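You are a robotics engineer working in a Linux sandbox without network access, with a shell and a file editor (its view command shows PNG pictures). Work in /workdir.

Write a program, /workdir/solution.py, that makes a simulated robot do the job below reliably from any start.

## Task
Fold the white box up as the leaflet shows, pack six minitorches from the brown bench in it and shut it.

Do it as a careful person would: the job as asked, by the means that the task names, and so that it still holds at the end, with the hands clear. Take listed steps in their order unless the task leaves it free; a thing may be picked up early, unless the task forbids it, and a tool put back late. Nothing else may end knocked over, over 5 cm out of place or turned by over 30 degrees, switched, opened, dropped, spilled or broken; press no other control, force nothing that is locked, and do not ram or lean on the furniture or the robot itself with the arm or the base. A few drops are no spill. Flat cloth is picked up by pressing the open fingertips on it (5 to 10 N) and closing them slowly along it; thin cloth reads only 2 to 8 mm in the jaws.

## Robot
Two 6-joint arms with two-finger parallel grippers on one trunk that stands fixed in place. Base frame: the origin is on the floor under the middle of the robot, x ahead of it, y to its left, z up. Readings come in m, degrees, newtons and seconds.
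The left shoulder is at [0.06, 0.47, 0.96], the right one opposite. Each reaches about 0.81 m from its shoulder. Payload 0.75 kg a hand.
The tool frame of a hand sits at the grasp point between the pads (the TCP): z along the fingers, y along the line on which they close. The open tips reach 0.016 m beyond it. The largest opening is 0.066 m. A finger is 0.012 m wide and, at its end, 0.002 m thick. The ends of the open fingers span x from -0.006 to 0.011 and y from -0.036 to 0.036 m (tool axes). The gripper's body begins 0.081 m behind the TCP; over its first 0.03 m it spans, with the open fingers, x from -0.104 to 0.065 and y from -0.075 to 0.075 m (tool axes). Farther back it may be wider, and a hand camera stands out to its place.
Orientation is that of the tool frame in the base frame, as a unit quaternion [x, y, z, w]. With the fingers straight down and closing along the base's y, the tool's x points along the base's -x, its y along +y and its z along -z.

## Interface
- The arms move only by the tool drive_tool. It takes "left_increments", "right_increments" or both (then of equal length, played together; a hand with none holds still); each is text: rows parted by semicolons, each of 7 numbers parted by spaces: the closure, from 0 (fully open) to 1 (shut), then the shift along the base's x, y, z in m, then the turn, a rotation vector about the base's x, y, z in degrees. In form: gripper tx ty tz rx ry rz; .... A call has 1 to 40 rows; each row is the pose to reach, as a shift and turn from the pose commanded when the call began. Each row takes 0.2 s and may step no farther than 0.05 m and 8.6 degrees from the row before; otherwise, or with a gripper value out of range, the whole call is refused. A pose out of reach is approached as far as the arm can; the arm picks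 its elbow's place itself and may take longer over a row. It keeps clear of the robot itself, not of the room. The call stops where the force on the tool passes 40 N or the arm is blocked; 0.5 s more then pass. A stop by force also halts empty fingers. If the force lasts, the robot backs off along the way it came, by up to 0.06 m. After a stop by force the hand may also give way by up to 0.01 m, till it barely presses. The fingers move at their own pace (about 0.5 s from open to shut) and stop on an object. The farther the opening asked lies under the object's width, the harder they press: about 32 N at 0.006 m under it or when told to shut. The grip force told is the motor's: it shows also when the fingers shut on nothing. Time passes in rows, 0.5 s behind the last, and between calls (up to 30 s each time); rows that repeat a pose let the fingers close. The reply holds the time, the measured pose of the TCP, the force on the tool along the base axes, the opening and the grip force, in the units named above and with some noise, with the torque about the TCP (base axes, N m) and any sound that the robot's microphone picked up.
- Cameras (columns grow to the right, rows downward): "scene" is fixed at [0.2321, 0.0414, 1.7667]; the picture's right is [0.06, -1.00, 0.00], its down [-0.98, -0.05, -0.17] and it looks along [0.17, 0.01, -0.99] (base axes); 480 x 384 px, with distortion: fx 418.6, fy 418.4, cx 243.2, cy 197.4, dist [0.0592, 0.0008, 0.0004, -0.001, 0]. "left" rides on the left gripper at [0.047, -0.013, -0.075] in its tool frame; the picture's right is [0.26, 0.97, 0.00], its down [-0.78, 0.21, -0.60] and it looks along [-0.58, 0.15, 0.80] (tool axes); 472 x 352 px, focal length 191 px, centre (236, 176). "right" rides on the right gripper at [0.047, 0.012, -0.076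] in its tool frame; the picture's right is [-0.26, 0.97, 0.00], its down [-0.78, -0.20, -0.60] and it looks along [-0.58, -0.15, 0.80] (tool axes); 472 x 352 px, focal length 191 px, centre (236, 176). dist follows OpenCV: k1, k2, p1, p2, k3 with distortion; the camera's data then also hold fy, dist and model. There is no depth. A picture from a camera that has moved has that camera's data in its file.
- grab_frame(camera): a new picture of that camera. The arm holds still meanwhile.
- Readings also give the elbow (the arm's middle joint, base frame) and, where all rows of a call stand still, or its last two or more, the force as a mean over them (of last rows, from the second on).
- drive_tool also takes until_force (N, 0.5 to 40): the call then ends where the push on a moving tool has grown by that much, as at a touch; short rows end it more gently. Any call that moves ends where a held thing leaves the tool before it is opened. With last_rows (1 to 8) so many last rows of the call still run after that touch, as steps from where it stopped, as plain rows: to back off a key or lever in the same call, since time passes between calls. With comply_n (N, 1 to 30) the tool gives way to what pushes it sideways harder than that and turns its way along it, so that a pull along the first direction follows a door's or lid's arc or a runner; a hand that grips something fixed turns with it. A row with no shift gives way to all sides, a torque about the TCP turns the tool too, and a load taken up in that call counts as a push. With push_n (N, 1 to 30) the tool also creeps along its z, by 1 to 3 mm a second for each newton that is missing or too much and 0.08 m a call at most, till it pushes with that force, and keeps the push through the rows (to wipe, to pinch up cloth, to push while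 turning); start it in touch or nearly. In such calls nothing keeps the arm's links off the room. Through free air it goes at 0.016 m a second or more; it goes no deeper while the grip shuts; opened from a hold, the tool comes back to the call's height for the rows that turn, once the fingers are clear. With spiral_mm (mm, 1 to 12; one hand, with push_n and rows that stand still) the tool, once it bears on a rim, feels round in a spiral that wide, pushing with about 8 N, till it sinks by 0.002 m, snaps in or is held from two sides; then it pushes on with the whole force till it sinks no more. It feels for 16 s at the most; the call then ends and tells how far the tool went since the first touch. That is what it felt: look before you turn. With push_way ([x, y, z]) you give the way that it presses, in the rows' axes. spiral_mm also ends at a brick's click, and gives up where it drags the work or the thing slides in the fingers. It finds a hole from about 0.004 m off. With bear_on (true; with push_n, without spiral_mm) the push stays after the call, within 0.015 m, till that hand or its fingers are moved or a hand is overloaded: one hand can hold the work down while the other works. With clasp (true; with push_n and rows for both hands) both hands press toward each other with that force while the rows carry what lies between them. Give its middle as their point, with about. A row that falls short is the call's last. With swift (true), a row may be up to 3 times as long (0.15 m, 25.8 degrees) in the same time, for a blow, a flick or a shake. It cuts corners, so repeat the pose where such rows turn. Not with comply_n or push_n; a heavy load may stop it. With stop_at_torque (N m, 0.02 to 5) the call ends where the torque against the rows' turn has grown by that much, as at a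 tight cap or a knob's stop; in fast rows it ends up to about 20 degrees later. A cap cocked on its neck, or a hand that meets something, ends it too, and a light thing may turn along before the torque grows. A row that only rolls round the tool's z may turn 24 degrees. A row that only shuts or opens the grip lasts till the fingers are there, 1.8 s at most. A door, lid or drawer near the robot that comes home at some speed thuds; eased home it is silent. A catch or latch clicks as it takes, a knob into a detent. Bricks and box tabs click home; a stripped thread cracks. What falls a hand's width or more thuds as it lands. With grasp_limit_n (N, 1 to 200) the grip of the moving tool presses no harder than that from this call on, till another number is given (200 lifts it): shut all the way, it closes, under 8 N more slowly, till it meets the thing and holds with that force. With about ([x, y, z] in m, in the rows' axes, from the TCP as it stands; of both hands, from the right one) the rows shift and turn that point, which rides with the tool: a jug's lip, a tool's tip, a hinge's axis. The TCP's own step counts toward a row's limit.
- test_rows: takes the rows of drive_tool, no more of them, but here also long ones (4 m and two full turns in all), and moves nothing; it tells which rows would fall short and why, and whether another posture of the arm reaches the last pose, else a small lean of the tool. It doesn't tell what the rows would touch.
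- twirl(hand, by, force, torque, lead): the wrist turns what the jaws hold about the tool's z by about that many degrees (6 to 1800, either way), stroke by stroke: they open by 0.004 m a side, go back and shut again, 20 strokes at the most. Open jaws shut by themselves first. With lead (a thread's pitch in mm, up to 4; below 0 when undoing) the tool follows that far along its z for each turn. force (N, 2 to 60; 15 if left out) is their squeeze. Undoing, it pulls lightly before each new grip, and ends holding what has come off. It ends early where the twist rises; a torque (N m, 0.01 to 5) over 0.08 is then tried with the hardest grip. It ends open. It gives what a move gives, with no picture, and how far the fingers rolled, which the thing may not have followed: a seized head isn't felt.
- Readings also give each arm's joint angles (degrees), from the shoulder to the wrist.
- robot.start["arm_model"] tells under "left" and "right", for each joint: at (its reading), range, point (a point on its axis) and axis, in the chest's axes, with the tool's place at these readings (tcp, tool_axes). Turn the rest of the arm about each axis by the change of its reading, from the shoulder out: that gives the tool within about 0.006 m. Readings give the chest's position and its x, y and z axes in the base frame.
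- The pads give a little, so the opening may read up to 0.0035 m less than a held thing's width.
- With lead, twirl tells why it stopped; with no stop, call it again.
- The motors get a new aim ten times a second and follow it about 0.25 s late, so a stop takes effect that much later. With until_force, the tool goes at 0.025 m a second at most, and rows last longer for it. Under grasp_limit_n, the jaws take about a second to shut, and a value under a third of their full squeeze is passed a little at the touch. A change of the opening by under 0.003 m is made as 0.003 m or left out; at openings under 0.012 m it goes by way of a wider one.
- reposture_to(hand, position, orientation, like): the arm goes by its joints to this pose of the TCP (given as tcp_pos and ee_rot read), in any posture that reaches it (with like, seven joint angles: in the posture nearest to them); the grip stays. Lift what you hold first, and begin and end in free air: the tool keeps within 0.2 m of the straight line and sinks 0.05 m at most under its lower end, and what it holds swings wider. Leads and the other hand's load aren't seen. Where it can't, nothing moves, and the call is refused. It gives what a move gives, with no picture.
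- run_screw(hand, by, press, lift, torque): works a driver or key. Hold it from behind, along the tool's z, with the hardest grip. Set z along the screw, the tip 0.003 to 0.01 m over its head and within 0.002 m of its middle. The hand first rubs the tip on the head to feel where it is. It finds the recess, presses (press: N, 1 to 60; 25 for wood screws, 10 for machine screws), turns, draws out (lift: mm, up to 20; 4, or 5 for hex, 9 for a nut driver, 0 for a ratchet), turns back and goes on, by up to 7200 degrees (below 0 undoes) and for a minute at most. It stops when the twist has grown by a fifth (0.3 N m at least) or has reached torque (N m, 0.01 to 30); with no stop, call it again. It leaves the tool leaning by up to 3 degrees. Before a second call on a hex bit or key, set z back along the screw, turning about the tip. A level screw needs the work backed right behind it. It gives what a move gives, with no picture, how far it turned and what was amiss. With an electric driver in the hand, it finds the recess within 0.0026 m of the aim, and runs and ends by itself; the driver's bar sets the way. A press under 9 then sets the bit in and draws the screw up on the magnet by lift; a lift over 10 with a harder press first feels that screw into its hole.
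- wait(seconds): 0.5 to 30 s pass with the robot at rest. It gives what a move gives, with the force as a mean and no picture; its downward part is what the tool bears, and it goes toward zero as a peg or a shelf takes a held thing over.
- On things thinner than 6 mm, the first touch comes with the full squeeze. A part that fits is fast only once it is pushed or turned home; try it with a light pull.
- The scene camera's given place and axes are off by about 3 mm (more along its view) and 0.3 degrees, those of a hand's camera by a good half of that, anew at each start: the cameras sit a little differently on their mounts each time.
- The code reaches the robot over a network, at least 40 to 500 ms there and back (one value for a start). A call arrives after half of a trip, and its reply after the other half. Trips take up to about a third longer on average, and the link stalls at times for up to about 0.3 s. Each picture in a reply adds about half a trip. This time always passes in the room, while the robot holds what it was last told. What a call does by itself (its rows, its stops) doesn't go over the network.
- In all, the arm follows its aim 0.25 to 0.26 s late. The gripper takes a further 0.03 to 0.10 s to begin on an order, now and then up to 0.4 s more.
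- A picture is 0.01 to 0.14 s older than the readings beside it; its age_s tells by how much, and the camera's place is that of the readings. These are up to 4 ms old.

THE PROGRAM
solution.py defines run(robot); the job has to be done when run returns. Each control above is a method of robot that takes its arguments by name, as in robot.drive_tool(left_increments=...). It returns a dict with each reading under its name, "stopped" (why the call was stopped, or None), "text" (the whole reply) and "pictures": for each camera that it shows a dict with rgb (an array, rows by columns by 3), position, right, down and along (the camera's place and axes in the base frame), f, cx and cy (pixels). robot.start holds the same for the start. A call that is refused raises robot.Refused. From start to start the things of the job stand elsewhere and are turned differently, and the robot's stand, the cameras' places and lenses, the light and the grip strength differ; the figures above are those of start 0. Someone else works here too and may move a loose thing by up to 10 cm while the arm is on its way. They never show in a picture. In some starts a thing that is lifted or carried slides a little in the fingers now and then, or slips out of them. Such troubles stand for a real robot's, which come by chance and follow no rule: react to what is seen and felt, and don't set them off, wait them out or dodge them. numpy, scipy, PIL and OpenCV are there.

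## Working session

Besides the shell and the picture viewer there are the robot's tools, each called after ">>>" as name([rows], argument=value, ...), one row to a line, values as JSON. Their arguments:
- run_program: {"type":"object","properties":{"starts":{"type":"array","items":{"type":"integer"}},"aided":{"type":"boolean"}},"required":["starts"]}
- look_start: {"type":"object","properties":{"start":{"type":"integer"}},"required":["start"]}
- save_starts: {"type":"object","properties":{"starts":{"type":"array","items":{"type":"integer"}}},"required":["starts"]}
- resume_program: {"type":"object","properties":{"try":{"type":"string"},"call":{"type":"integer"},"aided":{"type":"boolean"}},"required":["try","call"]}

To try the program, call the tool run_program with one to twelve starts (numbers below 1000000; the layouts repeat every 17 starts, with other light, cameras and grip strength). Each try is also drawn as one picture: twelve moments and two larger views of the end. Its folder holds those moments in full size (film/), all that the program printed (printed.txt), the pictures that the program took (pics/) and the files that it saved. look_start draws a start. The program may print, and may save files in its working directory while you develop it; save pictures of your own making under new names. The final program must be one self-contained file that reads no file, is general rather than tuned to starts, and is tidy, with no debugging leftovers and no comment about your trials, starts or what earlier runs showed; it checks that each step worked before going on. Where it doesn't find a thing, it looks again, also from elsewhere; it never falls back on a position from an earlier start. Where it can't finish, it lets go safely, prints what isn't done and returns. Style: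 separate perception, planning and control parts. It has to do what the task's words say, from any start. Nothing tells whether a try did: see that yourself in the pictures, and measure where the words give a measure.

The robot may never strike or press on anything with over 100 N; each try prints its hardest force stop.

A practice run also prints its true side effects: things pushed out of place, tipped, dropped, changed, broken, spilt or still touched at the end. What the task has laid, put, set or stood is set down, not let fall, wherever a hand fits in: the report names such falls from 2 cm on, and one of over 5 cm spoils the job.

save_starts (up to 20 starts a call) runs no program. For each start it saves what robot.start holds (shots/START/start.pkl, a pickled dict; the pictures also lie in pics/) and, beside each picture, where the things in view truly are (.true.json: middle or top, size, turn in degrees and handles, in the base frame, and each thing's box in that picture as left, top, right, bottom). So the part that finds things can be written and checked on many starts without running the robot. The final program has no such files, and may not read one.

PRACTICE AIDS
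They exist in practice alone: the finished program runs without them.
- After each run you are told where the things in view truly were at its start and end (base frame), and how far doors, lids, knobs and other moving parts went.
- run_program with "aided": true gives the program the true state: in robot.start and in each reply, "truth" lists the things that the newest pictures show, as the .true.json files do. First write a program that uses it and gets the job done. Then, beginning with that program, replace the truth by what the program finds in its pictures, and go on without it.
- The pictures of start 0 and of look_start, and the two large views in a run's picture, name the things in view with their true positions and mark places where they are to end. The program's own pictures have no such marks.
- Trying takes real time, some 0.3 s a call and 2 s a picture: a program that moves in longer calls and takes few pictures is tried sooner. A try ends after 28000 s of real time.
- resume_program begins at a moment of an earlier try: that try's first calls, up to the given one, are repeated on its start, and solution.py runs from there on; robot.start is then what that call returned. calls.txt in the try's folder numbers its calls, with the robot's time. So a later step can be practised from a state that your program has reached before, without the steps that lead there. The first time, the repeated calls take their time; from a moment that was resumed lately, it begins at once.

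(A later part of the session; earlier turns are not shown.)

```bash
cd /workdir && cat src/b_see.py
```

```text
# ======================================================================================
# Perception
# ======================================================================================

def _mount(sign):
    R = np.array([[0.2564 * sign, -0.7755, -0.5769], [0.9666, 0.2057 * sign, 0.153 * sign], [0.0, -0.5968, 0.8023]])
    return pose([0.047, -0.0128 * sign, -0.0752], Rotation.from_matrix(R).as_matrix())


GOOD_FIT = 0.6
SURPRISE = 45.0
MOUNT = {"left": _mount(1), "right": _mount(-1)}


class View:
    """A picture, with its camera's lens and the place that came with it."""

    def __init__(self, name, data):
        self.name = name
        self.rgb = np.asarray(data["rgb"], np.float32)
        R = np.column_stack([data["right"], data["down"], data["along"]])
        self.told = pose(data["position"], Rotation.from_matrix(R).as_matrix())
        self.focal = np.array([data["f"], data.get("fy", data["f"])])
        self.centre = np.array([data["cx"], data["cy"]])
        self.dist = np.asarray(data.get("dist", np.zeros(5)), float)

    def _distort(self, xy):
        k1, k2, p1, p2, k3 = self.dist
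        x, y = xy[..., 0], xy[..., 1]
        r = x * x + y * y
        s = 1 + r * (k1 + r * (k2 + r * k3))
        return np.stack([x * s + 2 * p1 * x * y + p2 * (r + 2 * x * x),
                         y * s + p1 * (r + 2 * y * y) + 2 * p2 * x * y], -1)

    def pixels(self, camera, points):
        local = carry(inverse(camera), points)
        xy = local[..., :2] / np.maximum(local[..., 2:], 1e-3)
        return (self._distort(np.clip(xy, -3, 3)) if self.dist.any() else xy) * self.focal + self.centre

    def rays(self, camera, pixels):
        seen = (pixels - self.centre) / self.focal
        xy = seen.copy()
        for _ in range(4 if self.dist.any() else 0):
            xy += seen - self._distort(xy)
        return np.concatenate([xy, np.ones_like(xy[..., :1])], -1) @ camera[:3, :3].T

    def holds(self, pixels, margin=3):
        return ((pixels > margin) & (pixels < np.array(self.rgb.shape[1::-1]) - margin)).all(-1)

    def colours(self, pixels):
        at = [pixels[..., 1] - 0.5, pixels[..., 0] - 0.5]
        return np.stack([map_coordinates(self.rgb[..., c], at, order=1, cval=np.nan) for c in range(3)], -1)

    def steps(self, pixels, normals, radius, level, allowed):
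        """Along each normal, the offset of the best fall of a level; NaN where there is none.

        allowed(inner, outer) rates the colours on the two sides of a fall.
        """
        offsets = np.arange(-radius - 2.5, radius + 2.6, 0.5)
        colours = self.colours(pixels[:, None] + normals[:, None] * offsets[:, None])
        values = level(colours)
        fall = (values[:, 3:-7] - values[:, 7:-3]) * allowed(colours[:, :-10], colours[:, 10:])
        fall = np.nan_to_num(fall) * (1 - 0.4 * (offsets[5:-5] / radius) ** 2)
        best = fall.argmax(1)
        rows = np.arange(len(best))
        profile = values[rows[:, None], best[:, None] + np.arange(11)]
        drop = profile[:, :1] - profile[:, -1:]
        share = np.clip((profile - profile[:, -1:]) / np.where(np.abs(drop) < 1, 1, drop), -0.2, 1.2)
        found = offsets[best] + 0.5 * (share.sum(1) - 0.5)
        good = (fall[rows, best] > 14) & (best > 0) & (best < fall.shape[1] - 1)
        return np.where(good, found, np.nan)


def robust_fit(misfit, x, information, centre, scale, sigma, rounds=4):
    """Gauss-Newton steps on misfits with outliers, under a Gaussian prior; gives x and what the data told."""
    for _ in range(rounds):
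        r = misfit(x)
        J = np.column_stack([(misfit(x + 1e-5 * e) - r) / 1e-5 for e in np.eye(len(x))])
        weight = 1 / (1 + (r / scale) ** 2) / sigma ** 2
        told = J.T @ (J * weight[:, None])
        x = x - np.linalg.solve(told + information, J.T @ (weight * r) + information @ (x - centre))
    return x, told


# Edges of an open finger in the tool's frame: the two ends, and a point on the solid side.
FINGER_EDGES = np.array([[[-2.9, 33.55, 15.3], [-25.9, 39.8, -49.65], [4, 37, -20]],
                         [[7.65, 37.9, 14.6], [18.35, 58.4, -36.3], [4, 37, -20]],
                         [[7.9, 41.05, -55.35], [18.4, 41.3, -55.2], [15, 41, -65]],
                         [[12.9, 40.4, -46.5], [18.5, 41.35, -52.45], [25, 40, -45]],
                         [[1.0, 33.35, 16.9], [5.5, 33.45, 17.1], [3, 33, 0]]]) * MM


def find_mount(view):
    """How a hand's camera truly sits on the tool, from the edges of the open fingers in its picture."""
    shares = np.linspace(0.05, 0.95, 14)[:, None]
    edges = np.concatenate([FINGER_EDGES, FINGER_EDGES * [1, -1, 1]])
    points = np.concatenate([a + shares * (b - a) for a, b, _ in edges])
    information = np.diag(1 / np.array([1.5 * MM] * 3 + [0.0025] * 3) ** 2)
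    x = np.zeros(6)
    for radius in (14, 8, 4, 3):
        camera = MOUNT[view.name] @ nudge(x)
        a, b, solid = np.moveaxis(view.pixels(camera, edges), 1, 0)
        normals = (b - a)[:, ::-1] * [1, -1] / np.linalg.norm(b - a, axis=1)[:, None]
        normals = np.repeat(normals * np.sign((normals * (solid - a)).sum(1))[:, None], len(shares), 0)
        pixels = view.pixels(camera, points)
        found = view.steps(pixels, normals, radius, lambda c: c.max(-1),
                           lambda inner, outer: (outer.max(-1) < 70) & (inner.max(-1) > outer.max(-1) + 30))
        good = np.isfinite(found)
        seen = pixels[good] + normals[good] * found[good, None]
        x, _ = robust_fit(
            lambda x: ((view.pixels(MOUNT[view.name] @ nudge(x), points[good]) - seen) * normals[good]).sum(1),
            x, information, np.zeros(6), radius / 6, 1.0)
    return MOUNT[view.name] @ nudge(x)


def first_hits(bodies, origin, rays):
    """For each ray, the index of the first of the placed solids that it meets (-1: none), and how far off."""
    depths = []
    for solid, frame in bodies:
        depths.append(solid.hit(carry(inverse(frame), origin), rays @ frame[:3, :3]))
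    depths = np.array(depths)
    nearest = depths.min(0)
    return np.where(np.isfinite(nearest), depths.argmin(0), -1), nearest


def box_outline(view, camera, frames, screens):
    """Points on the box's rims that show against the background.

    Gives their panels' indices, their places on the flat blank, their pixels and the outward normals there.
    """
    names = list(PANELS)
    owner = np.concatenate([np.full(len(PANELS[n].rim), k) for k, n in enumerate(names)])
    flat = np.concatenate([PANELS[n].rim for n in names])
    points = np.concatenate([carry(frames[n], PANELS[n].rim) for n in names])
    along = np.concatenate([PANELS[n].rim_along @ frames[n][:3, :3].T for n in names])
    pixels = view.pixels(camera, points)
    depth = carry(inverse(camera), points)[:, 2]
    tangents = view.pixels(camera, points + along * MM) - pixels
    length = np.linalg.norm(tangents, axis=1)
    keep = view.holds(pixels) & (depth > 0.02) & (length > 0.25 * view.focal[0] * MM / np.maximum(depth, 0.02))
    owner, flat, pixels, depth = owner[keep], flat[keep], pixels[keep], depth[keep]
    normals = tangents[keep, ::-1] * [1, -1] / length[keep, None]
    bodies = [(PANELS[n].solid, frames[n]) for n in names] + screens

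    def meets(offset):
        return first_hits(bodies, camera[:3, 3], view.rays(camera, pixels + normals * offset))[0]

    normals = normals * np.where(meets(0.05) == owner, -1, 1)[:, None]
    keep = (meets(-0.05) == owner) & (meets(0.05) < 0) & (meets(1.5) < 0) & (meets(3) < 0)
    inner = meets(-2.5)
    keep &= (inner >= 0) & (inner < len(names))
    return owner[keep], flat[keep], pixels[keep], normals[keep]


def card_on_bench(inner, outer):
    """Whether the first colours are those of card and the second those of the brown bench."""
    def warmth(c):
        return (c[..., 0] + 5) / (c[..., 2] + 5)

    return ((warmth(outer) > 1.16 * warmth(inner)) & (inner[..., 2] > 1.4 * outer[..., 2]) & (inner.min(-1) > 75)
            & (outer[..., 1] < 1.15 * outer[..., 0]) & (outer[..., 0] > 45))


def surfaces(view):
    """For each pixel: 1 where it is pale like card, -1 where it is brown like the bench, else 0."""
    rgb = cv2.GaussianBlur(view.rgb, (0, 0), 0.7) + 5
    warm, green, low = rgb[..., 0] / rgb[..., 2], rgb[..., 1] / np.sqrt(rgb[..., 0] * rgb[..., 2]), rgb.min(-1)
    white = np.percentile(low, 99.5)
    bright = (low > 0.7 * white) & (rgb.max(-1) < 252)
    if not bright.any():
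        return np.zeros_like(low)
    warm, green = np.log(warm / np.median(warm[bright])), np.abs(np.log(green / np.median(green[bright])))
    card = (np.abs(warm) < 0.15) & (green < 0.08) & (low > 0.42 * white)
    bench = (warm > 0.22) & (warm < 0.95) & (green < 0.13) & (rgb[..., 0] > 0.16 * white)
    return card.astype(np.float32) - bench


def find_box(view, camera, angles, near, yaws):
    """The pose at which the box's silhouette best parts card from bench."""
    cell, half = 4 * MM, 100
    xs, ys = near[0] + cell * np.arange(-half - 70, half + 71), near[1] + cell * np.arange(-half - 90, half + 91)
    grid = np.stack([*np.meshgrid(xs, ys, indexing="ij"), np.full((len(xs), len(ys)), BENCH)], -1)
    pixels = view.pixels(camera, grid).astype(np.float32) - 0.5
    top = cv2.remap(surfaces(view), pixels[..., 0], pixels[..., 1], cv2.INTER_LINEAR)
    eye, found = camera[:3, 3], []
    for yaw in yaws:
        shape = np.zeros((2 * half + 1, 2 * half + 1), np.uint8)
        for name, frame in unfold(angles, lying(*near, yaw)).items():
            rays = carry(frame, PANELS[name].solid.corners) - eye
            spots = (eye + rays * (BENCH - eye[2]) / rays[:, 2:])[:, :2]
            cv2.fillConvexPoly(shape, cv2.convexHull(np.int32(16 * ((spots - near) / cell + half))[:, ::-1].copy()), 1, shift=4)
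        band = np.ones((7, 7), np.uint8)
        inside, ring = shape - cv2.erode(shape, band), cv2.dilate(shape, band) - shape
        template = (0.15 * shape + inside - 1.3 * ring).astype(np.float32)
        scores = cv2.matchTemplate(top, template, cv2.TM_CCORR) / np.abs(template).sum()
        i, j = np.unravel_index(scores.argmax(), scores.shape)
        found.append((scores[i, j], xs[i + half], ys[j + half], yaw))
    return lying(*max(found)[1:])


def find_torches(view, camera):
    """The poses of the torches in a picture, each with whether it shows whole; dark panels tell touching ones apart."""
    eye, middle = camera[:3, 3], BENCH + 10 * MM
    ways = np.array([[cos(a), sin(a)] for a in range(0, 360, 10)])

    def flatten(rays):
        return (eye + rays * (middle - eye[2]) / rays[:, 2:])[:, :2]

    def fit(spots):
        reach = (spots @ ways.T).max(0)

        def misfit(x):
            return ((flatten(carry(lying(*x[:3]), TORCH.corners) - eye) @ ways.T).max(0) + x[3] - reach) / MM

        centre, (length, width), degrees = cv2.minAreaRect(np.float32(spots / MM))
        x = np.array([*np.array(centre) * MM, np.radians(degrees + 90 * (length < width)), 0])
        for scale in (4, 1.5):
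            x, _ = robust_fit(misfit, x, np.diag([1, 1, 1, 1 / (0.3 * MM) ** 2]), x * [1, 1, 1, 0], scale, 1.0)
        return lying(*x[:3]), np.sqrt(np.mean(misfit(x) ** 2)) < 3

    def spots_of(mask):
        rays = view.rays(camera, (np.argwhere(mask)[:, ::-1] + 0.5) / 2)
        return flatten(rays[rays[:, 2] < -0.15])

    def area(spots):
        return cv2.contourArea(cv2.convexHull(np.float32(spots / MM))) if len(spots) > 30 else 0

    def parts(mask):
        count, labels = cv2.connectedComponents(np.uint8(mask))
        return [labels == k for k in range(1, count) if (labels == k).sum() > 60]

    def off_panel(spots, panel):
        centre, sides, degrees = cv2.minAreaRect(np.float32(panel / MM))
        along = (spots / MM - centre) @ _about_z(np.radians(degrees + 90 * (sides[0] < sides[1])))[:2, :2]
        return (np.abs(along) / [38, 15]).max(1)

    rgb = cv2.resize(view.rgb, None, fx=2, fy=2, interpolation=cv2.INTER_LINEAR) + 8
    found = []
    for green in parts(rgb[..., 1] > 1.45 * np.maximum(rgb[..., 0], rgb[..., 2])):
        spots = spots_of(green)
        groups = [spots]
        if area(spots) > 3600:
            hull = cv2.fillConvexPoly(np.zeros(green.shape, np.uint8), cv2.convexHull(np.int32(np.argwhere(green)[:, ::-1])), 1)
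            dark = np.uint8((hull > 0) & (rgb[..., 1] < 0.45 * np.median(rgb[green, 1])) & (rgb[..., 2] > 0.85 * rgb[..., 0]))
            panels = [p for p in map(spots_of, parts(cv2.morphologyEx(dark, cv2.MORPH_OPEN, np.ones((3, 3))))) if area(p) > 250]
            if len(panels) > 1:
                owner = np.argmin([off_panel(spots, panel) for panel in panels], 0)
                groups = [spots[owner == k] for k in range(len(panels))]
        found += [fit(group) for group in groups if area(group) > 400]
    return found


class Belief:
    """One Gaussian estimate of the box's pose and creases, the arms' errors and the scene camera's error."""

    def __init__(self, chains):
        self.chains = chains
        self.mounts = dict(MOUNT)
        spread = {"box": [0.02, 0.02, 0.1], "creases": [1e-4] * len(CREASES),
                  "scene": [3 * MM, 3 * MM, 6 * MM, 0.005, 0.005, 0.005]}
        for side in HANDS:
            spread[side + " stand"] = [4 * MM, 4 * MM, 0.5 * MM]
            spread[side + " joints"] = np.radians([0.7, 0.7, 0.7, 1.5, 2, 3.5])
            spread[side + " flex"] = np.radians([0.4, 0.6, 0.8, 0.8])
            spread[side + " hand"] = [0.5 * MM] * 3 + [0.002] * 3
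            spread[side + " local"] = [0.6 * MM] * 3 + [0.002] * 3
        ends = np.cumsum([len(v) for v in spread.values()])
        self.at = {name: np.arange(end - len(v), end) for (name, v), end in zip(spread.items(), ends)}
        self.x = np.zeros(ends[-1])
        self.cov = np.diag(np.concatenate(list(spread.values())) ** 2)
        self.seen_from = {side: None for side in HANDS}
        self.states = [{}]

    # ---- what is believed

    def box(self, x=None):
        return lying(*(self.x[self.at["box"]] if x is None else x))

    def angles(self):
        return dict(zip(CREASES, np.degrees(self.x[self.at["creases"]])))

    def angle(self, name):
        return self.angles()[name]

    def doubt(self, name):
        k = self.at["creases"][CREASES.index(name)]
        return np.degrees(np.sqrt(self.cov[k, k]))

    def frames(self):
        return unfold(self.angles(), self.box())

    def _hand_errors(self, side, q):
        """How the state bears on the error of a tool's pose, in the tool's own axes."""
        chain = self.chains[side]
        R = chain.tool(q)[:3, :3]
        J = np.kron(np.eye(2), R.T) @ chain.jacobian(q)
        H = np.zeros((6, len(self.x)))
        H[:3, self.at[side + " stand"]] = R.T
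        H[:, self.at[side + " joints"]] = J
        H[:, self.at[side + " flex"]] = (J * chain.levers(q).sum(1))[:, 1:5]
        H[:, self.at[side + " hand"]] = np.eye(6)
        H[:, self.at[side + " local"]] = np.eye(6)
        return H

    def tool(self, side, q):
        """Where the tool truly is when the joints read q."""
        return self.chains[side].tool(q) @ nudge(self._hand_errors(side, q) @ self.x)

    def joints(self, side, T):
        """What the joints must read for the tool to be truly at T; None if it is too far."""
        chain = self.chains[side]
        q = chain.joints(T)
        for _ in range(2):
            if q is not None:
                q = chain.joints(T @ inverse(nudge(self._hand_errors(side, q) @ self.x)))
        return q

    # ---- what changes it

    def _reset(self, k, value, sigma):
        self.cov[k, :] = self.cov[:, k] = 0
        self.x[k], self.cov[k, k] = value, sigma ** 2

    def place_box(self, T, sigma=0.01):
        for k, value, s in zip(self.at["box"], (*T[:2, 3], heading(T)), (sigma, sigma, sigma / 0.15)):
            self._reset(k, value, s)

    def shift_box(self, shift):
        self.x[self.at["box"][:2]] += shift[:2]

    def loosen_box(self, sigma):
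        k = self.at["box"]
        self.cov[k, k] += np.array([sigma, sigma, sigma / 0.12]) ** 2

    def expect(self, angles, sigma):
        """Take these creases to stand at these angles, give or take sigma degrees."""
        for name, degrees in angles.items():
            self._reset(self.at["creases"][CREASES.index(name)], np.radians(degrees), np.radians(sigma))
        self.states = [{}]

    def suspect(self, *states):
        """Take some creases to stand near one of these sets of angles, till a picture tells which."""
        self.expect(states[0], 10)
        self.states = states

    def _camera(self, view, q):
        """The camera's pose as a function of six error terms, and how the state bears on those."""
        if view.name == "scene":
            H = np.zeros((6, len(self.x)))
            H[:, self.at["scene"]] = np.eye(6)
            return (lambda e: view.told @ nudge(e)), H
        read = self.chains[view.name].tool(q[view.name])
        return (lambda e: read @ nudge(e) @ self.mounts[view.name]), self._hand_errors(view.name, q[view.name])

    def camera(self, view, q):
        place, H = self._camera(view, q)
        return place(H @ self.x)

    def _forget_local(self, side, q):
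        if self.seen_from[side] is not None:
            keep = np.exp(-np.abs(q - self.seen_from[side]).sum() / 1.5)
            k = self.at[side + " local"]
            self.x[k] *= keep
            self.cov[k, :] *= keep
            self.cov[:, k] *= keep
            self.cov[k, k] += (1 - keep ** 2) * np.array([0.6 * MM] * 3 + [0.002] * 3) ** 2
        self.seen_from[side] = q

    def screens(self, q, gaps):
        """The solids of both hands and forearms, where they are believed to be."""
        return [body for side in HANDS for body in arm_bodies(self.chains[side], q[side], self.tool(side, q[side]), gaps[side])]

    def _fit(self, view, place, screens, loose, centre, information):
        """Fit the camera's error, the box's pose and the loose creases to a picture.

        Gives the share of the outline that was found, the fitted values and what the picture told of them.
        """
        angles = self.angles()

        def frames_at(z):
            return unfold({**angles, **dict(zip(loose, np.degrees(z[9:])))}, self.box(z[6:9]))

        def misfit(z):
            T = np.array(list(frames_at(z).values()))[owner]
            points = np.einsum("nij,nj->ni", T[:, :3, :3], flat) + T[:, :3, 3]
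            return ((view.pixels(place(z[:6]), points) - seen) * normals).sum(1)

        z = centre
        for radius in (8, 5, 3, 3) if view.name == "scene" else (22, 13, 7, 4, 3):
            owner, flat, pixels, normals = box_outline(view, place(z[:6]), frames_at(z), screens)
            found = view.steps(pixels, normals, radius, lambda c: c[..., 2], card_on_bench)
            good = np.isfinite(found)
            if good.sum() < 12:
                return 0.0, z, None
            beyond, card = view.colours(pixels + 3.5 * normals), np.nanmedian(view.colours(pixels - 2.5 * normals)[good], 0)
            telling = good | card_on_bench(card, beyond) | (beyond[:, 2] > 0.72 * card[2])
            owner, flat, normals, seen = owner[good], flat[good], normals[good], (pixels + normals * found[:, None])[good]
            z, told = robust_fit(misfit, z, information, centre, radius / 6, 1.0, rounds=3)
        return (np.abs(misfit(z)) < 0.8).sum() / max(telling.sum(), len(good) / 2), z, told

    def observe(self, view, q, gaps):
        """Learn from the box's outline in a picture; gives False, and learns nothing, where it does not fit the belief."""
        if view.name != "scene":
            self._forget_local(view.name, q[view.name])
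        place, H = self._camera(view, q)
        loose = [name for name in CREASES if self.doubt(name) > 0.02]
        H = np.vstack([H, np.eye(len(self.x))[np.r_[self.at["box"], self.at["creases"][[CREASES.index(n) for n in loose]]]]])
        spread = H @ self.cov @ H.T
        information, eye = np.linalg.inv(spread), self.camera(view, q)[:3, 3]
        screens = [(solid, frame) for solid, frame in self.screens(q, gaps) if solid.distance(carry(inverse(frame), eye)) > 0]
        fits = []
        for state in self.states:
            x = self.x.copy()
            x[self.at["creases"]] = np.radians(list({**self.angles(), **state}.values()))
            fits.append((*self._fit(view, place, screens, loose, H @ x, information), x))
        share, z, told, x = max(fits, key=lambda fit: fit[0])
        change = z - H @ x
        self.last = share, change @ information @ change, [round(f[0], 2) for f in fits]  #dev
        if share < GOOD_FIT or change @ information @ change > SURPRISE:
            return False
        gain = self.cov @ H.T @ information
        self.x, self.states = x + gain @ change, [{}]
        self.cov = self.cov - gain @ (spread - np.linalg.inv(told + information)) @ gain.T
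        self.cov = (self.cov + self.cov.T) / 2
        return True

    def follow(self, view, q, gaps):
        """Learn from a picture, if need be taking the box to have moved a little."""
        if self.observe(view, q, gaps):
            return True
        self.loosen_box(0.02)
        return self.observe(view, q, gaps)

    def search(self, view, q, gaps, most_turn):
        """Learn from a picture in which the box may be anywhere, turned by up to so many degrees."""
        known = self.box()
        yaws = heading(known) + np.radians(np.arange(-most_turn, most_turn + 1, 4))
        for state in self.states:
            self.place_box(find_box(view, self.camera(view, q), {**self.angles(), **state}, known[:2, 3], yaws), 0.02)
            if self.observe(view, q, gaps):
                return True
        self.place_box(known, 0.02)
        return False
```

```bash
cd /workdir && cat src/c_plan.py
```

```text
# ======================================================================================
# Planning (places are given in millimetres, in a frame that is named with them)
# ======================================================================================

NO_PUSH = np.zeros(3)
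DOWN = -UP
SWING = 0
TOP = CARD / MM


class Station:
    """A pose of the tool on its way, with the opening and the push (a force at a point of the tool) wanted there.

    That point goes there in a straight line, by step metres a row; with step SWING the arm goes by its joints.
    """

    def __init__(self, T, gap=None, push=NO_PUSH, point=TIP, step=0.03, dwell=0):
        self.T, self.gap, self.push, self.point, self.step, self.dwell = T, gap, push, point, step, dwell


def station(frame, spot, R, point=TIP / MM, gap=None, push=NO_PUSH, step=30, dwell=0):
    """The station that has a point of the tool at a spot, with the tool's axes R."""
    point = np.asarray(point, float) * MM
    return Station(frame @ pose(np.asarray(spot, float) * MM - R @ point, R), None if gap is None else gap * MM,
                   np.asarray(push, float), point, step * MM, dwell)


def raised(T, millimetres, gap=None, step=30):
    return Station(pose(UP * millimetres * MM) @ T, None if gap is None else gap * MM, step=step * MM)


def hand_axes(heading, lean=0.0, tilt=0.0, flip=1):
    """Tool axes with the fingers down and closing along a heading (degrees from x).

    The fingertips then swing toward that heading by lean, and to its left by tilt; flip turns the tool half round.
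    """
    R = axes([sin(lean) * cos(tilt), sin(tilt), -cos(lean) * cos(tilt)], flip * np.array([cos(lean), 0, sin(lean)]))
    return turn(UP, heading) @ R


def low_corner(R):
    """The x, in the tool's frame, of the lower end of a fingertip."""
    return np.interp(R[2, 0], [-0.05, 0.05], [7.4, -2.6])


def rim_points(frames, but=()):
    return np.concatenate([carry(frames[name], PANELS[name].rim[::3]) for name in PANELS if name not in but])


def body_points(bodies, spacing=0.02):
    return np.concatenate([carry(frame, solid.skin(spacing)) for solid, frame in bodies])


def clearance(bodies, points):
    """The least distance of placed solids from the bench, the trunk and the given points."""
    x, _, z = body_points(bodies).T
    least = min(z.min() - BENCH, np.maximum(x - TRUNK_FRONT, z - TRUNK_TOP).min())
    return min([least] + [solid.distance(carry(inverse(frame), points)).min() for solid, frame in bodies])


def room_along(chain, stations):
    """The least room of the joints at the stations; below zero where the wrist would have to roll past its end."""
    path = [chain.joints(s.T) for s in stations]
    room = min(map(joint_room, path))
    return room if room < 0 or np.abs(np.diff(np.array(path)[:, 5])).max(initial=0) < np.pi else -1.0


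def worth(belief, side, stations, points):
    """How much room the stations leave to the joints, and to the hand's body among the points."""
    joints = min(room_along(belief.chains[side], stations), 0.25)
    if joints < 0.04:
        return -np.inf
    room = min([0.03] + [clearance(hand_bodies(s.T, 0)[2:], points) for s in stations])
    return joints / 0.25 + 2 * room / 0.03 if room > 2 * MM else -np.inf


def choose(belief, side, options, stations_of, points, cost=lambda option: 0.0):
    """The option that is worth most beyond its cost."""
    worths = [worth(belief, side, stations_of(option), points) - cost(option) for option in options]
    if max(worths) == -np.inf:
        raise Trouble("the %s hand finds no way to its work" % side)
    return options[int(np.argmax(worths))]


def lifted(chain, T, height):
    """A pose raised to a height, and drawn toward the shoulder as far as the arm's reach demands."""
    rise, inward = UP * max(height - T[2, 3], 0), unit((chain.shoulder - T[:3, 3]) * [1, 1, 0])
    tries = (pose(rise + inward * pull) @ T for pull in (0, 0.02, 0.04, 0.07, 0.1, 0.14))
    return next((U for U in tries if joint_room(chain.joints(U)) > 0.06), T)


def airway(belief, side, q, gap, end, points):
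    """Stations that lead through free air to the end, no higher than it takes to clear the points."""
    chain, start, ways = belief.chains[side], belief.tool(side, q), []
    if joint_room(belief.joints(side, end.T)) < 0:
        raise Trouble("the %s hand cannot reach %s" % (side, np.round(end.T[:3, 3], 3)))

    def room(T):
        return clearance(hand_bodies(T, max(gap, end.gap or 0)), points)

    enough = min(0.03, room(start) - 3 * MM, room(end.T) - 3 * MM)
    for height in BENCH + np.array([0, 0.14, 0.2, 0.26, 0.32]):
        poses = [lifted(chain, T, height) for T in (start, end.T) if T[2, 3] < height - 0.01] + [end.T]
        path = [q] + [belief.joints(side, T) for T in poses]
        if min(map(joint_room, path[1:])) >= 0:
            least = min(room(belief.tool(side, a + (b - a) * share)) for a, b in zip(path, path[1:]) for share in np.arange(1, 12) / 12)
            ways.append((least, [Station(T, end.gap, step=SWING) for T in poses]))
            if least > enough:
                break
    return max(ways, key=lambda way: way[0])[1]


def gaze(spot, toward, lean=0.0):
    """The station of an upright open hand whose camera looks down and toward a heading."""
    return Station(pose(spot, hand_axes(toward + 90, 0, -lean)), OPEN_GAP, step=SWING)


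class Lever:
    """Raises a flat side wall with one hand: a fingertip stands by the crease, the other pad takes the free edge."""

    WIDTH = 48.1
    INSET = 8.0
    STROKE = 42.0

    def __init__(self, name, along, tilt, flip):
        panel = PANELS[name]
        self.name, self.tilt, self.flip = name, tilt, flip
        across = np.abs(panel.axis) * along * MM
        self.local = pose(panel.hinge * [1, 1, 0] + across, turn(UP, np.degrees(np.arctan2(*panel.outward[1::-1]))))

    def at(self, box, lean, span, press=0.0, height=0.0, inset=INSET, gap=None, **pace):
        """The pivot finger's tip by the crease, the other finger span away, the hand leaning inward."""
        R = hand_axes(0, lean, self.tilt, self.flip)
        return station(box @ self.local, (-inset - 2, 0, TOP + height), R, (low_corner(R), -self.flip * (span / 2 + 2.2), 16),
                       span if gap is None else gap, DOWN * press, **pace)

    def at_edge(self, box, degrees, beyond, height, press=0.0, **pace):
        """The outer finger's tip beyond the edge of the panel as it stands, the pivot finger a little over the card."""
        R, gap = hand_axes(0, -7, self.tilt, self.flip), self.span(degrees) + 5 * (degrees >= 8)
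        return station(box @ self.local, (self.WIDTH * cos(degrees) + beyond, 0, height), R,
                       (low_corner(R), self.flip * (gap / 2 + 0.2), 16), gap, DOWN * press, **pace)

    def span(self, degrees):
        return self.INSET + self.WIDTH * cos(degrees)

    def level(self):
        """The lean at which the outer finger touches the bench while the pivot finger stands on the card."""
        return -np.degrees(np.arcsin(TOP / self.span(0)))

    def extremes(self, box):
        return [self.at_edge(box, 0, 5, 75), self.at_edge(box, 0, 5, 0), self.at(box, self.STROKE, self.span(0)),
                self.at(box, 0, 3), self.at(box, 33, 3)]


def pinching(frame, spot, way, flip, tilt=0.0, **how):
    """The station that has a panel between the pads: the tips at a spot of the flat blank, pointing along a way."""
    return station(frame, (*spot, TOP / 2), turn(UP, tilt) @ axes([*way, 0], [0, 0, flip]), **how)


def shifted(s, millimetres, gap=None, step=30):
    return Station(pose(np.asarray(millimetres, float) * MM) @ s.T, None if gap is None else gap * MM, step=step * MM)


def wall_grip(box, name, along, flip, **how):
    """The station that has a side wall, upright, between the pads."""
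    outward = PANELS[name].outward[0]
    return pinching(unfold({name: 90}, box)[name], (outward * 114, along), (-outward, 0), flip, **how)


def tipped(box, degrees, over="near side"):
    """The box tipped over the foot of one wall."""
    edge = pose(PANELS[over].hinge * [1, 1, 0])
    return box @ edge @ pose(R=turn(PANELS[over].axis, -degrees)) @ inverse(edge)


class Roller:
    """Raises the front wall from below its free edge and rolls the inner wall over, with the leading finger of a hand."""

    ALONG = -175.0

    def __init__(self, across, tilt, flip):
        self.across, self.tilt, self.flip = across, tilt, flip

    def axes(self, lean):
        """The upright hand tilts along the wall for reach, the leaning one the other way so that the wrist stays bent."""
        return hand_axes(90, lean, np.interp(lean, [0, 10, 26, 42], [self.tilt, 0.7 * self.tilt, 4, 8]), self.flip)

    def spot(self, front, curl, along, tip=0.0):
        """Where a point on the inner wall's outer face is, in the frame of the level box; the ridge bends first."""
        ridge = np.interp(curl, [0, 20, 100, 180], [0, 11, 88, 90])
        frame = unfold({"front": front, "ridge": ridge, "inner": curl - ridge}, tipped(np.eye(4), tip))["inner"]
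        return carry(frame, np.array([np.interp(front, [40, 91], [35, self.across]), along, 0]) * MM) / MM

    def under(self, box, front, curl=0.0, tip=0.0, shift=(0, 0, 0), force=0.0, **how):
        """The free edge lies on the back of the shut fingers."""
        reach, lean = np.interp(front, [0, 40], [23, 16]), np.interp(front, [0, 25], [48, 56])
        return station(box, self.spot(front, curl, -189, tip) + shift, self.axes(lean),
                       (2.4, self.flip * (2.2 + 0.42 * reach), 16 - reach), 0, box[:3, :3] @ [0, 0.8, 0.6] * force, **how)

    def over(self, box, front, curl, lean, gap, force, **how):
        """The leading fingertip pushes on the inner wall."""
        R, push = self.axes(lean), box[:3, :3] @ [0, sin(front + curl) * (curl < 120), cos(min(front + curl, 230))] * force
        return station(box, self.spot(front, curl, self.ALONG), R,
                       (low_corner(R), self.flip * (gap / 2 + np.interp(curl, [70, 110], [2.2, 0.2])), 16), gap, push, 8, **how)

    def fork(self, box, height, gap, back=-88.0, lean=0.0, force=0.0, **how):
        """The fingers stand astride the rolled wall, the trailing one at its back."""
        R = self.axes(lean)
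        return station(box, (self.across, back, height), R, (low_corner(R), -self.flip * gap / 2, 16), gap, DOWN * force, 8, **how)

    def pinch(self, box, height, lean=0.0, force=0.0, gap=0, **how):
        """The fingers are round the rolled wall."""
        R = self.axes(lean)
        return station(box, (self.across, -83.5, height), R, (low_corner(R), 0, 16), gap, DOWN * force, 8, **how)


def front_grip(box, across, tilt, flip, height=14, **how):
    """The station that has the rolled front wall between the pads."""
    return station(box, (across, -83.2, height), hand_axes(90, 0, tilt, flip), **how)


def outside(angles, name, along, height=0.0):
    """The point on the outer face of a panel, or that much off it, on the middle line of the blank."""
    return carry(unfold(angles)[name], np.array([0, along, -height]) * MM) / MM


def under_flap(box, tilt, flip, back, lid=0.0, along=318, height=0.0, **how):
    """The open fingers lie astride the flap, the lower tip on its outer face."""
    R, gap = hand_axes(-90, np.clip(90 - back - lid, -10, 40), tilt, flip), np.interp(back, [55, 85], [66, 30])
    return station(box, outside({"back": back, "lid": lid}, "flap", along) + UP * height, R, (2.4, -flip * gap / 2, 16), gap, **how)


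def wing_grip(box, name, angles, tilt, flip, **how):
    side = PANELS[name].outward[0]
    return pinching(unfold(angles, box)[name], (side * 130, 269), (0, -1), flip, -side * tilt, **how)


def flap_grip(box, angles, tilt, flip, **how):
    """The station that has the flap between the pads; the further it is bent, the lower the lid is drawn, for reach."""
    drawn = {name: np.interp(angles["flap"], [70, 130], [angles[name], end]) for name, end in (("back", 35), ("lid", 0))}
    return pinching(unfold({**angles, **drawn}, box)["flap"], (0, 312), (0, -1), flip, tilt, **how)


def drawn_back(s, millimetres, gap=None, step=30):
    return shifted(s, -s.T[:3, 2] * millimetres, gap, step)


def horn(box, flip, reach, lift, gap, **how):
    """The leaning hand is hooked over the rolled wall; its leading finger reaches that far past the inner rim."""
    return station(box, (0, -78.5, 51 + lift), hand_axes(90, 38, 0, flip), (2.4, flip * gap / 2, 16 - reach), gap, **how)


def on_lid(box, flip, back, lid, along, height=0.0, **how):
    """The shut fingertips are on the outside of the lid, along from its crease."""
    R = hand_axes(90, np.interp(back + lid, [45, 100, 140], [-76, -54, -42]), 0, flip)
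    return station(box, outside({"back": back, "lid": lid}, "lid", 134.7 + along, height), R, (2.4, -flip * 1.2, 16), 0, **how)


def behind_lid(box, flip, slack, height, lean, gap, **how):
    """One fingertip is behind the upright back wall, the other on the half-shut lid."""
    return station(box, (0, 87.85 + slack, height), hand_axes(90, -lean, 0, flip), (2.4, flip * gap / 2, 16), gap, **how)


def near_edge(box, flip, lid, lean, gap, inset=20.0, height=0.0, **how):
    """The leading fingertip is on the lid, inset from the flap's crease."""
    return station(box, outside({"back": 90, "lid": lid}, "lid", 298 - inset, height), hand_axes(90, lean, 0, flip),
                   (2.4, flip * gap / 2, 16), gap, **how)


def round_edge(box, flip, lid, flap, down, **how):
    """The leading fingertip is on the lid, the other one on the flap, down from its crease."""
    angles = {"back": 90, "lid": lid, "flap": flap}
    _, ahead, above = outside(angles, "lid", 278) - outside(angles, "flap", 298 + down)
    return near_edge(box, flip, lid, np.degrees(np.arctan2(above, ahead)), np.hypot(ahead, above), **how)


PLACES = [pose([x * MM, y * MM, CARD]) for y in (44, 3, -38) for x in (41, -41)]
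HALF_TURN = pose(R=turn(UP, 180))
HOVER = 55


def torch_grip(torch, tilt, flip, lean, height=0.0, **how):
    """The station that has a lying torch between the pads, or that much above it."""
    R = hand_axes(90, lean, tilt, flip)
    return station(torch, (0, 0, 5.5 + 0.25 * abs(lean) + height), R, (low_corner(R), 0, 16), **how)


def torch_grips(belief, side, torch, points, gap):
    """For each way of holding a torch that lies so (tilt, flip), the best lean of the hand and what it is worth."""
    best = {}
    for tilt, flip, lean in itertools.product((0, -15, 15, -30, 30, -38, 38, -44, 44), (1, -1), (0, -7, 7, -14, 14)):
        grip = torch_grip(torch, tilt, flip, lean)
        value = worth(belief, side, [grip, raised(grip.T, HOVER + 10)], points) - abs(tilt) / 50 - abs(lean) / 14
        if value > -np.inf:
            room = min(solid.distance(carry(inverse(frame), points)).min() for solid, frame in hand_bodies(grip.T, gap * MM)[:2])
            value += min(room / (3 * MM) - 1, 0)
            if room > -3 * MM and value > best.get((tilt, flip), (-np.inf,))[0]:
                best[tilt, flip] = value, lean
    return best


def plan_transfer(belief, side, torch, targets, points):
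    """The best way for a hand to lay a torch on one of the targets: (hold, lean at the start, target, lean there), or None."""
    takes, found = torch_grips(belief, side, torch, points, 44), []
    for target in [T @ turned for T in targets for turned in (np.eye(4), HALF_TURN) if takes]:
        for hold, (value, lean) in torch_grips(belief, side, target, points, 36).items():
            if hold in takes:
                start, end = torch_grip(torch, *hold, takes[hold][1], HOVER).T, torch_grip(target, *hold, lean, HOVER).T
                if room_along(belief.chains[side], [Station(blend(start, end, share)) for share in np.linspace(0, 1, 7)]) > 0.03:
                    found.append((value + takes[hold][0] - angle_between(start, end) / 200, (hold, takes[hold][1], target, lean)))
    return max(found, key=lambda entry: entry[0])[1] if found else None


def torch_points(torches):
    return body_points([(TORCH, T) for T in torches], 8 * MM) if torches else np.zeros((0, 3))


def is_free(spot, points, margins):
    """Whether no point lies within the margins (along, across) of a torch's place."""
    return (np.abs(carry(inverse(spot), points)[:, :2]) > margins).any(1).all()


def free_spots(xs, ys, points):
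    """Places on the bench where there is room for a torch and the fingers round it."""
    spots = [lying(x, y, np.radians(yaw)) for y in ys for x in xs for yaw in (0, 30, -30)]
    return [T for T in spots if is_free(T, points, [0.05, 0.042])]


def is_near(A, B, distance, degrees):
    """Whether two torches, which are the same either way round, lie alike."""
    return np.linalg.norm((A - B)[:2, 3]) < distance and abs(A[:3, 0] @ B[:3, 0]) > cos(degrees)
```

```bash
cd /workdir && cat src/d_ctl.py && cat exp/dev.py
```

```text
# ======================================================================================
# Control
# ======================================================================================

STIFFNESS = np.array([75.0, 230.0, 225.0, 60.0, 58.0, 20.0])
LEAST_GAP_CHANGE = 3.2 * MM


def servo_lag(chain, q):
    """By how much each joint's command must lead it: against its weight, and against its friction."""
    lever = chain.levers(q)
    sag = [0, 0.04 + lever[1] @ [0.22, -1.69, -1.18], -0.42, -2.2 * lever[3, 2], 0.05 - 1.8 * lever[4, 2], 0.05]
    rub = [0.22, 0.16 + 0.48 * abs(lever[1].sum()), 0.2 + 0.38 * abs(lever[2].sum()), 0.12, 0.1, 0.28]
    return np.radians(sag), np.radians(rub)


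class Arm:
    """What has been asked of one arm: the joint readings wanted, and the command that should bring them."""

    def __init__(self, side, start):
        self.side = side
        self.chain = Chain(side, start)
        self.q = read_joints(self.chain, start, side)
        self.gap = start[side + "_finger_gap"]
        self.asked_gap = OPEN_GAP
        self.restart()

    def restart(self, command=None):
        """Begin anew from a known command, or from one that is guessed to hold the arm where it is."""
        self.adrift = command is None
        self.command = self.chain.tool(self.q + 0.75 * servo_lag(self.chain, self.q)[0]) if self.adrift else command
        self.goal = self.q.copy()
        self.push, self.point = NO_PUSH, TIP
        self.strain, self.slide, self.trim = np.zeros((3, 6))

    def holding(self):
        """The row that keeps the arm as it is meant to be."""
        return self.goal, self.asked_gap, self.push, self.point

    def lead(self, q, push, point):
        """The pose to command next, so that the joints come to read q while a point of the tool pushes."""
        strain = self.chain.jacobian(q).T @ np.r_[push, cross(self.chain.tool(q)[:3, :3] @ point, push)] / STIFFNESS
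        self.slide = np.clip(self.slide + (q - self.goal + strain - self.strain) / np.radians(0.04), -1, 1)
        self.trim *= np.exp(-np.abs(q - self.goal).sum() / 0.3)
        self.goal, self.push, self.point, self.strain = q, push, point, strain
        sag, rub = servo_lag(self.chain, q)
        return self.chain.tool(q + strain + sag + rub * self.slide + self.trim)

    def correct(self):
        """Lean the command against the error that is left."""
        error = self.goal - self.q
        off = np.abs(error) > np.radians([0.06, 0.06, 0.08, 0.15, 0.15, 0.4])
        back = off & (np.sign(error) != np.sign(self.slide))
        self.trim += np.where(back, 0.6, 0.9) * error * off
        self.slide = np.where(back, 0.7 * np.sign(error), self.slide)

    def spell(self, rows, final):
        """The text of drive_tool for rows of (joint readings, gap, push, its point)."""
        origin, lines = self.command, []
        for q, gap, push, point in rows:
            if abs(gap - self.asked_gap) > LEAST_GAP_CHANGE or gap == final:
                self.asked_gap = gap
            self.command = self.lead(q, push, point)
            row = [1 - np.clip(self.asked_gap / OPEN_GAP, 0, 1), *(self.command[:3, 3] - origin[:3, 3]),
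                   *np.degrees(rotvec(self.command[:3, :3] @ origin[:3, :3].T))]
            lines.append(" ".join("%.6f" % v for v in row))
        return ";".join(lines)


class Rig:
    """The robot with its belief: moves in true poses and takes pictures."""

    def __init__(self, robot):
        self.robot = robot
        self.reply = robot.start
        self.arms = {side: Arm(side, robot.start) for side in HANDS}
        self.belief = Belief({side: arm.chain for side, arm in self.arms.items()})
        self.troubles = (Trouble, robot.Refused)

    def _take(self, reply):
        self.reply = reply
        for side, arm in self.arms.items():
            arm.q = read_joints(arm.chain, reply, side)
            arm.gap = reply[side + "_finger_gap"]

    def q(self):
        return {side: arm.q for side, arm in self.arms.items()}

    def gaps(self):
        return {side: arm.gap for side, arm in self.arms.items()}

    def squeeze(self, side):
        return self.reply[side + "_grasp_force"]

    def force(self, side):
        return np.array(self.reply[side + "_wrist_force"])

    def tool(self, side):
        return self.belief.tool(side, self.arms[side].q)

    def aimed(self, side):
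        return self.belief.tool(side, self.arms[side].goal)

    def error(self, side):
        return carry(self.tool(side), TIP) - carry(self.aimed(side), TIP)

    def picture(self, camera):
        return View(camera, self.robot.grab_frame(camera=camera)["pictures"][camera])

    def anchor(self, side, T):
        """Go by the joints to a read pose, which makes the arm's command known."""
        self._take(self.robot.reposture_to(hand=side, position=T[:3, 3].tolist(),
                                           orientation=Rotation.from_matrix(T[:3, :3]).as_quat().tolist()))
        self.arms[side].restart(T)

    def solve(self, side, T):
        q = self.belief.joints(side, T)
        if joint_room(q) < 0:
            raise Trouble("the %s hand cannot reach %s" % (side, np.round(T[:3, 3], 3)))
        return q

    def _swing(self, side, q, end):
        """Joint readings along a straight line in joint space, easing into its end."""
        path = [self.arms[side].chain.tool(q + (end - q) * share) for share in np.linspace(0, 1, 13)]
        pace = max(max(np.linalg.norm(B[:3, 3] - A[:3, 3]) / 0.036, angle_between(A, B) / 6.8) for A, B in zip(path, path[1:]))
        count = int(np.ceil(12 * pace + 1e-3))
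        return [q + (end - q) * share for share in np.r_[np.arange(1, count) / count, 1 - 0.3 / count, 1]]

    @staticmethod
    def _rows_needed(last, station):
        A, B = last.T @ pose(station.point), station.T @ pose(station.point)
        opening = 0 if None in (last.gap, station.gap) else abs(station.gap - last.gap)
        return int(np.ceil(max(np.linalg.norm(B[:3, 3] - A[:3, 3]) / station.step, angle_between(A, B) / 6.5,
                               np.linalg.norm(station.push - last.push) / 7, opening / 0.013, 1e-3)))

    def _line(self, side, last, station, count):
        """Joint readings that lead the station's point of the tool to it in a straight line."""
        A, B = last.T @ pose(station.point), station.T @ pose(station.point)
        return [self.solve(side, blend(A, B, k / count) @ pose(-station.point)) for k in range(1, count + 1)]

    def _present(self, side):
        return Station(self.aimed(side), self.arms[side].asked_gap, self.arms[side].push)

    def track(self, side, stations, counts=None):
        last, q, rows = self._present(side), self.arms[side].goal, []
        for n, station in enumerate(stations):
            gap = last.gap if station.gap is None else station.gap
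            if station.step == SWING:
                path = self._swing(side, q, self.solve(side, station.T))
            else:
                path = self._line(side, last, station, counts[n] if counts else self._rows_needed(last, station))
            for k, q in enumerate(path + path[-1:] * station.dwell, 1):
                left = max(1 - k / len(path), 0)
                rows.append((q, gap + (last.gap - gap) * left, station.push + (last.push - station.push) * left, station.point))
            last = Station(station.T, gap, station.push)
        return rows

    def play(self, tracks, unbroken=False, **options):
        """Run rows for one hand or for both; a call that ends as a held thing leaves is taken up again, unless unbroken."""
        count = max(len(rows) for rows in tracks.values())
        tracks = {side: rows + rows[-1:] * (count - len(rows)) for side, rows in tracks.items()}
        first = 0
        while first < count:
            last = min(first + 40, count)
            texts = {side + "_increments": self.arms[side].spell(rows[first:last], rows[-1][1]) for side, rows in tracks.items()}
            self._take(self.robot.drive_tool(**texts, **options))
            stop = self.reply["stopped"] or ""
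            if stop or "out of reach" in self.reply["text"]:
                for side, arm in self.arms.items():
                    tracks.setdefault(side, [arm.holding()] * count)
                    arm.restart()
                if "left the tool" not in stop:
                    raise Trouble("a move was cut short (%s)" % (stop or "out of reach"))
                if unbroken:
                    return
                last = first + int(re.search(r"row (\d+)", stop).group(1)) - 1
            first = last

    def move(self, left=None, right=None, **options):
        for side, way in zip(HANDS, (left, right)):
            if way and way[0].step == SWING and self.arms[side].adrift:
                self.anchor(side, self.arms[side].command)
        self.play({side: self.track(side, way) for side, way in zip(HANDS, (left, right)) if way}, **options)

    def duet(self, left, right, **options):
        """Both hands pass their stations pair by pair."""
        ways = dict(zip(HANDS, (left, right)))
        counts = np.max([list(map(self._rows_needed, [self._present(side), *way], way)) for side, way in ways.items()], 0)
        self.play({side: self.track(side, way, list(counts)) for side, way in ways.items()}, **options)

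    def go(self, side, *stations, **options):
        self.move(**{side: stations}, **options)

    def settle(self, *sides, within=1.0 * MM, tries=2):
        """In free air, bring the fingertips to where they are aimed."""
        for _ in range(tries):
            off = [side for side in sides if np.linalg.norm(self.error(side)) > within]
            if not off:
                return
            for side in off:
                self.arms[side].correct()
            self.play({side: [(self.arms[side].goal, self.arms[side].asked_gap, NO_PUSH, TIP)] for side in off})

import pickle, time, builtins, traceback
np.set_printoptions(precision=1,suppress=True,linewidth=200)
NAMES={'left side':'near side','right side':'far side','left back ear':'near back ear','left front ear':'near front ear','right back ear':'far back ear','right front ear':'far front ear','back wall':'back','front wall':'front','wall top':'ridge','inner wall':'inner','lid':'lid','lid flap':'flap','left lid wing':'near wing','right lid wing':'far wing'}
def print(*a,**k):
    with open('trace.txt','a') as f: builtins.print(*a,file=f)
    if a and str(a[0]).startswith(('TROUBLE','!','A mishap','Not yet','Giving','The ')): builtins.print(*a)
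def short(n): return ''.join(w[0] for w in n.split()).upper() if ' ' in n else n
class Rec:
    def __init__(s,robot):
        s.base=0; s.r=robot; s.start=robot.start; s.log=[('start',{},robot.start)]; s.Refused=robot.Refused; s.truth={}; s.tbox=None; s.fresh=set(); s.t=0; s.eat(robot.start)
    def eat(s,r):
        s.t=r.get('time_s',s.t)
        if 'truth' in r: s.fresh=set()
        for t in r.get('truth',[]):
            if t['name']=='white box': s.tbox=t
            elif t['name'].startswith('white box') and 'now' in t: s.truth[NAMES[t['name'][10:]]]=t['now']; s.fresh.add(NAMES[t['name'][10:]])
    def __getattr__(s,n):
        f=getattr(s.r,n)
        def g(**k):
            r=f(**k); s.log.append((n,k,r)); s.eat(r)
            odd=[l for l in r.get('text','').split('\n') if l and not l.startswith(('left_','right_','chest','time','left j','right j','stops so far','truth'))]
            if odd and n!='grab_frame': print('   #%d SAYS'%s.ncalls(),[o[:110] for o in odd])
            return r
        return g
    def note(s,*a): s.log.append(('note',{},a))
    def ncalls(s): return s.base+sum(1 for l in s.log if l[0] not in('note','start'))
    def save(s):
        for l in s.log:
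            if l[0]!='note' and 'pictures' in l[2]:
                for p in l[2]['pictures'].values(): p['rgb']=np.asarray(p['rgb'],np.uint8)
        pickle.dump(s.log,open('log.pkl','wb'))
def truebox(r):
    b=r.tbox
    return '%d %d %d y%d t%d'%(*np.round(np.array(b['centre'])*1000),b['yaw'],b['tilt']) if b else ''
def tell(job,tag):
    rig=job.rig; r=rig.robot; Bi=inverse(rig.belief.box()); o=[]
    for h in HANDS:
        p=carry(Bi@rig.tool(h),TIP)*1000
        if p[2]<250 and abs(p[1])<400: o.append('%s%s e%s g%.1f/%.0f F%.0f'%(h[0],np.round(p).astype(int),np.round(Bi[:3,:3]@rig.error(h)*1000).astype(int),rig.arms[h].gap*1000,rig.squeeze(h),rig.force(h)[2]))
    print('#%d %.0fs'%(r.ncalls(),r.t),tag,*o,'|',truebox(r),' '.join('%s%.0f'%(short(n),a) for n,a in r.truth.items() if abs(a)>2 and n in r.fresh))
Skills.tell=tell
REC=[None]
_observe=Belief.observe
def observe(B,view,q,gaps):
    r=REC[0]
    if r is None: return _observe(B,view,q,gaps)
    r.note('belief',view.name,{k:(v.copy() if hasattr(v,'copy') else v) for k,v in B.__dict__.items() if k!='chains'},q,gaps,r.ncalls(),dict(r.truth),r.tbox)
    ok=_observe(B,view,q,gaps); b=B.x[:3]; t=r.tbox
    err='d(%.0f %.0f %.0f)'%(*(b[:2]-t['centre'][:2])*1000,np.degrees(b[2])-t['yaw']) if t else '(%.0f %.0f %.0f)'%(*b[:2]*1000,np.degrees(b[2]))
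    print('  see#%d'%r.ncalls(),view.name,'ok' if ok else 'BAD','%.2f x%.0f'%B.last[:2],B.last[2] if len(B.last[2])>1 else '',err,' '.join('%s%.0f%s'%(short(n),a,'/%.0f'%r.truth[n] if n in r.fresh else '') for n,a in B.angles().items() if abs(a)>2 and B.doubt(n)>0.1))
    return ok
Belief.observe=observe
def mark(rig,name):
    r=rig.robot
    blob=pickle.dumps((rig.__dict__|{'robot':None,'troubles':None,'reply':{k:v for k,v in rig.reply.items() if k not in('pictures','truth')},'arms':{h:a.__dict__|{'chain':a.chain.__dict__} for h,a in rig.arms.items()},'belief':{k:v for k,v in rig.belief.__dict__.items() if k!='chains'}},r.ncalls(),r.truth,r.tbox))
    open('mark_%s.pkl'%name,'wb').write(blob); print('MARK',name,r.ncalls())
def restore(robot):
    import base64
    d,robot.base,robot.truth,robot.tbox=pickle.loads(base64.b64decode(STATE))
    def make(c,d): o=c.__new__(c); o.__dict__.update(d); return o
    arms={h:make(Arm,a|{'chain':make(Chain,a['chain'])}) for h,a in d['arms'].items()}
    return make(Rig,d|{'robot':robot,'troubles':(Trouble,robot.Refused),'arms':arms,'belief':make(Belief,d['belief']|{'chains':{h:a.chain for h,a in arms.items()}})})
def steps(robot,first=0,last=99):
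    rig=restore(robot) if STATE else Rig(robot); skills=Skills(rig)
    if not STATE: skills.begin()
    for k,step in list(enumerate(steps_of(rig)))[first:last]:
        mark(rig,str(k)); print('STEP',k,step[0],'%.0fs'%robot.t); skills.carry_out(*step)
    mark(rig,'end')
    for side in HANDS: skills.fly(side,PARK[side])
    print('The end')
def run(robot):
    r=REC[0]=Rec(robot)
    try: main(r)
    except Trouble as e: print('TROUBLE',e)
    except Exception: print('TROUBLE',traceback.format_exc()[-900:])
    finally: r.save()
```

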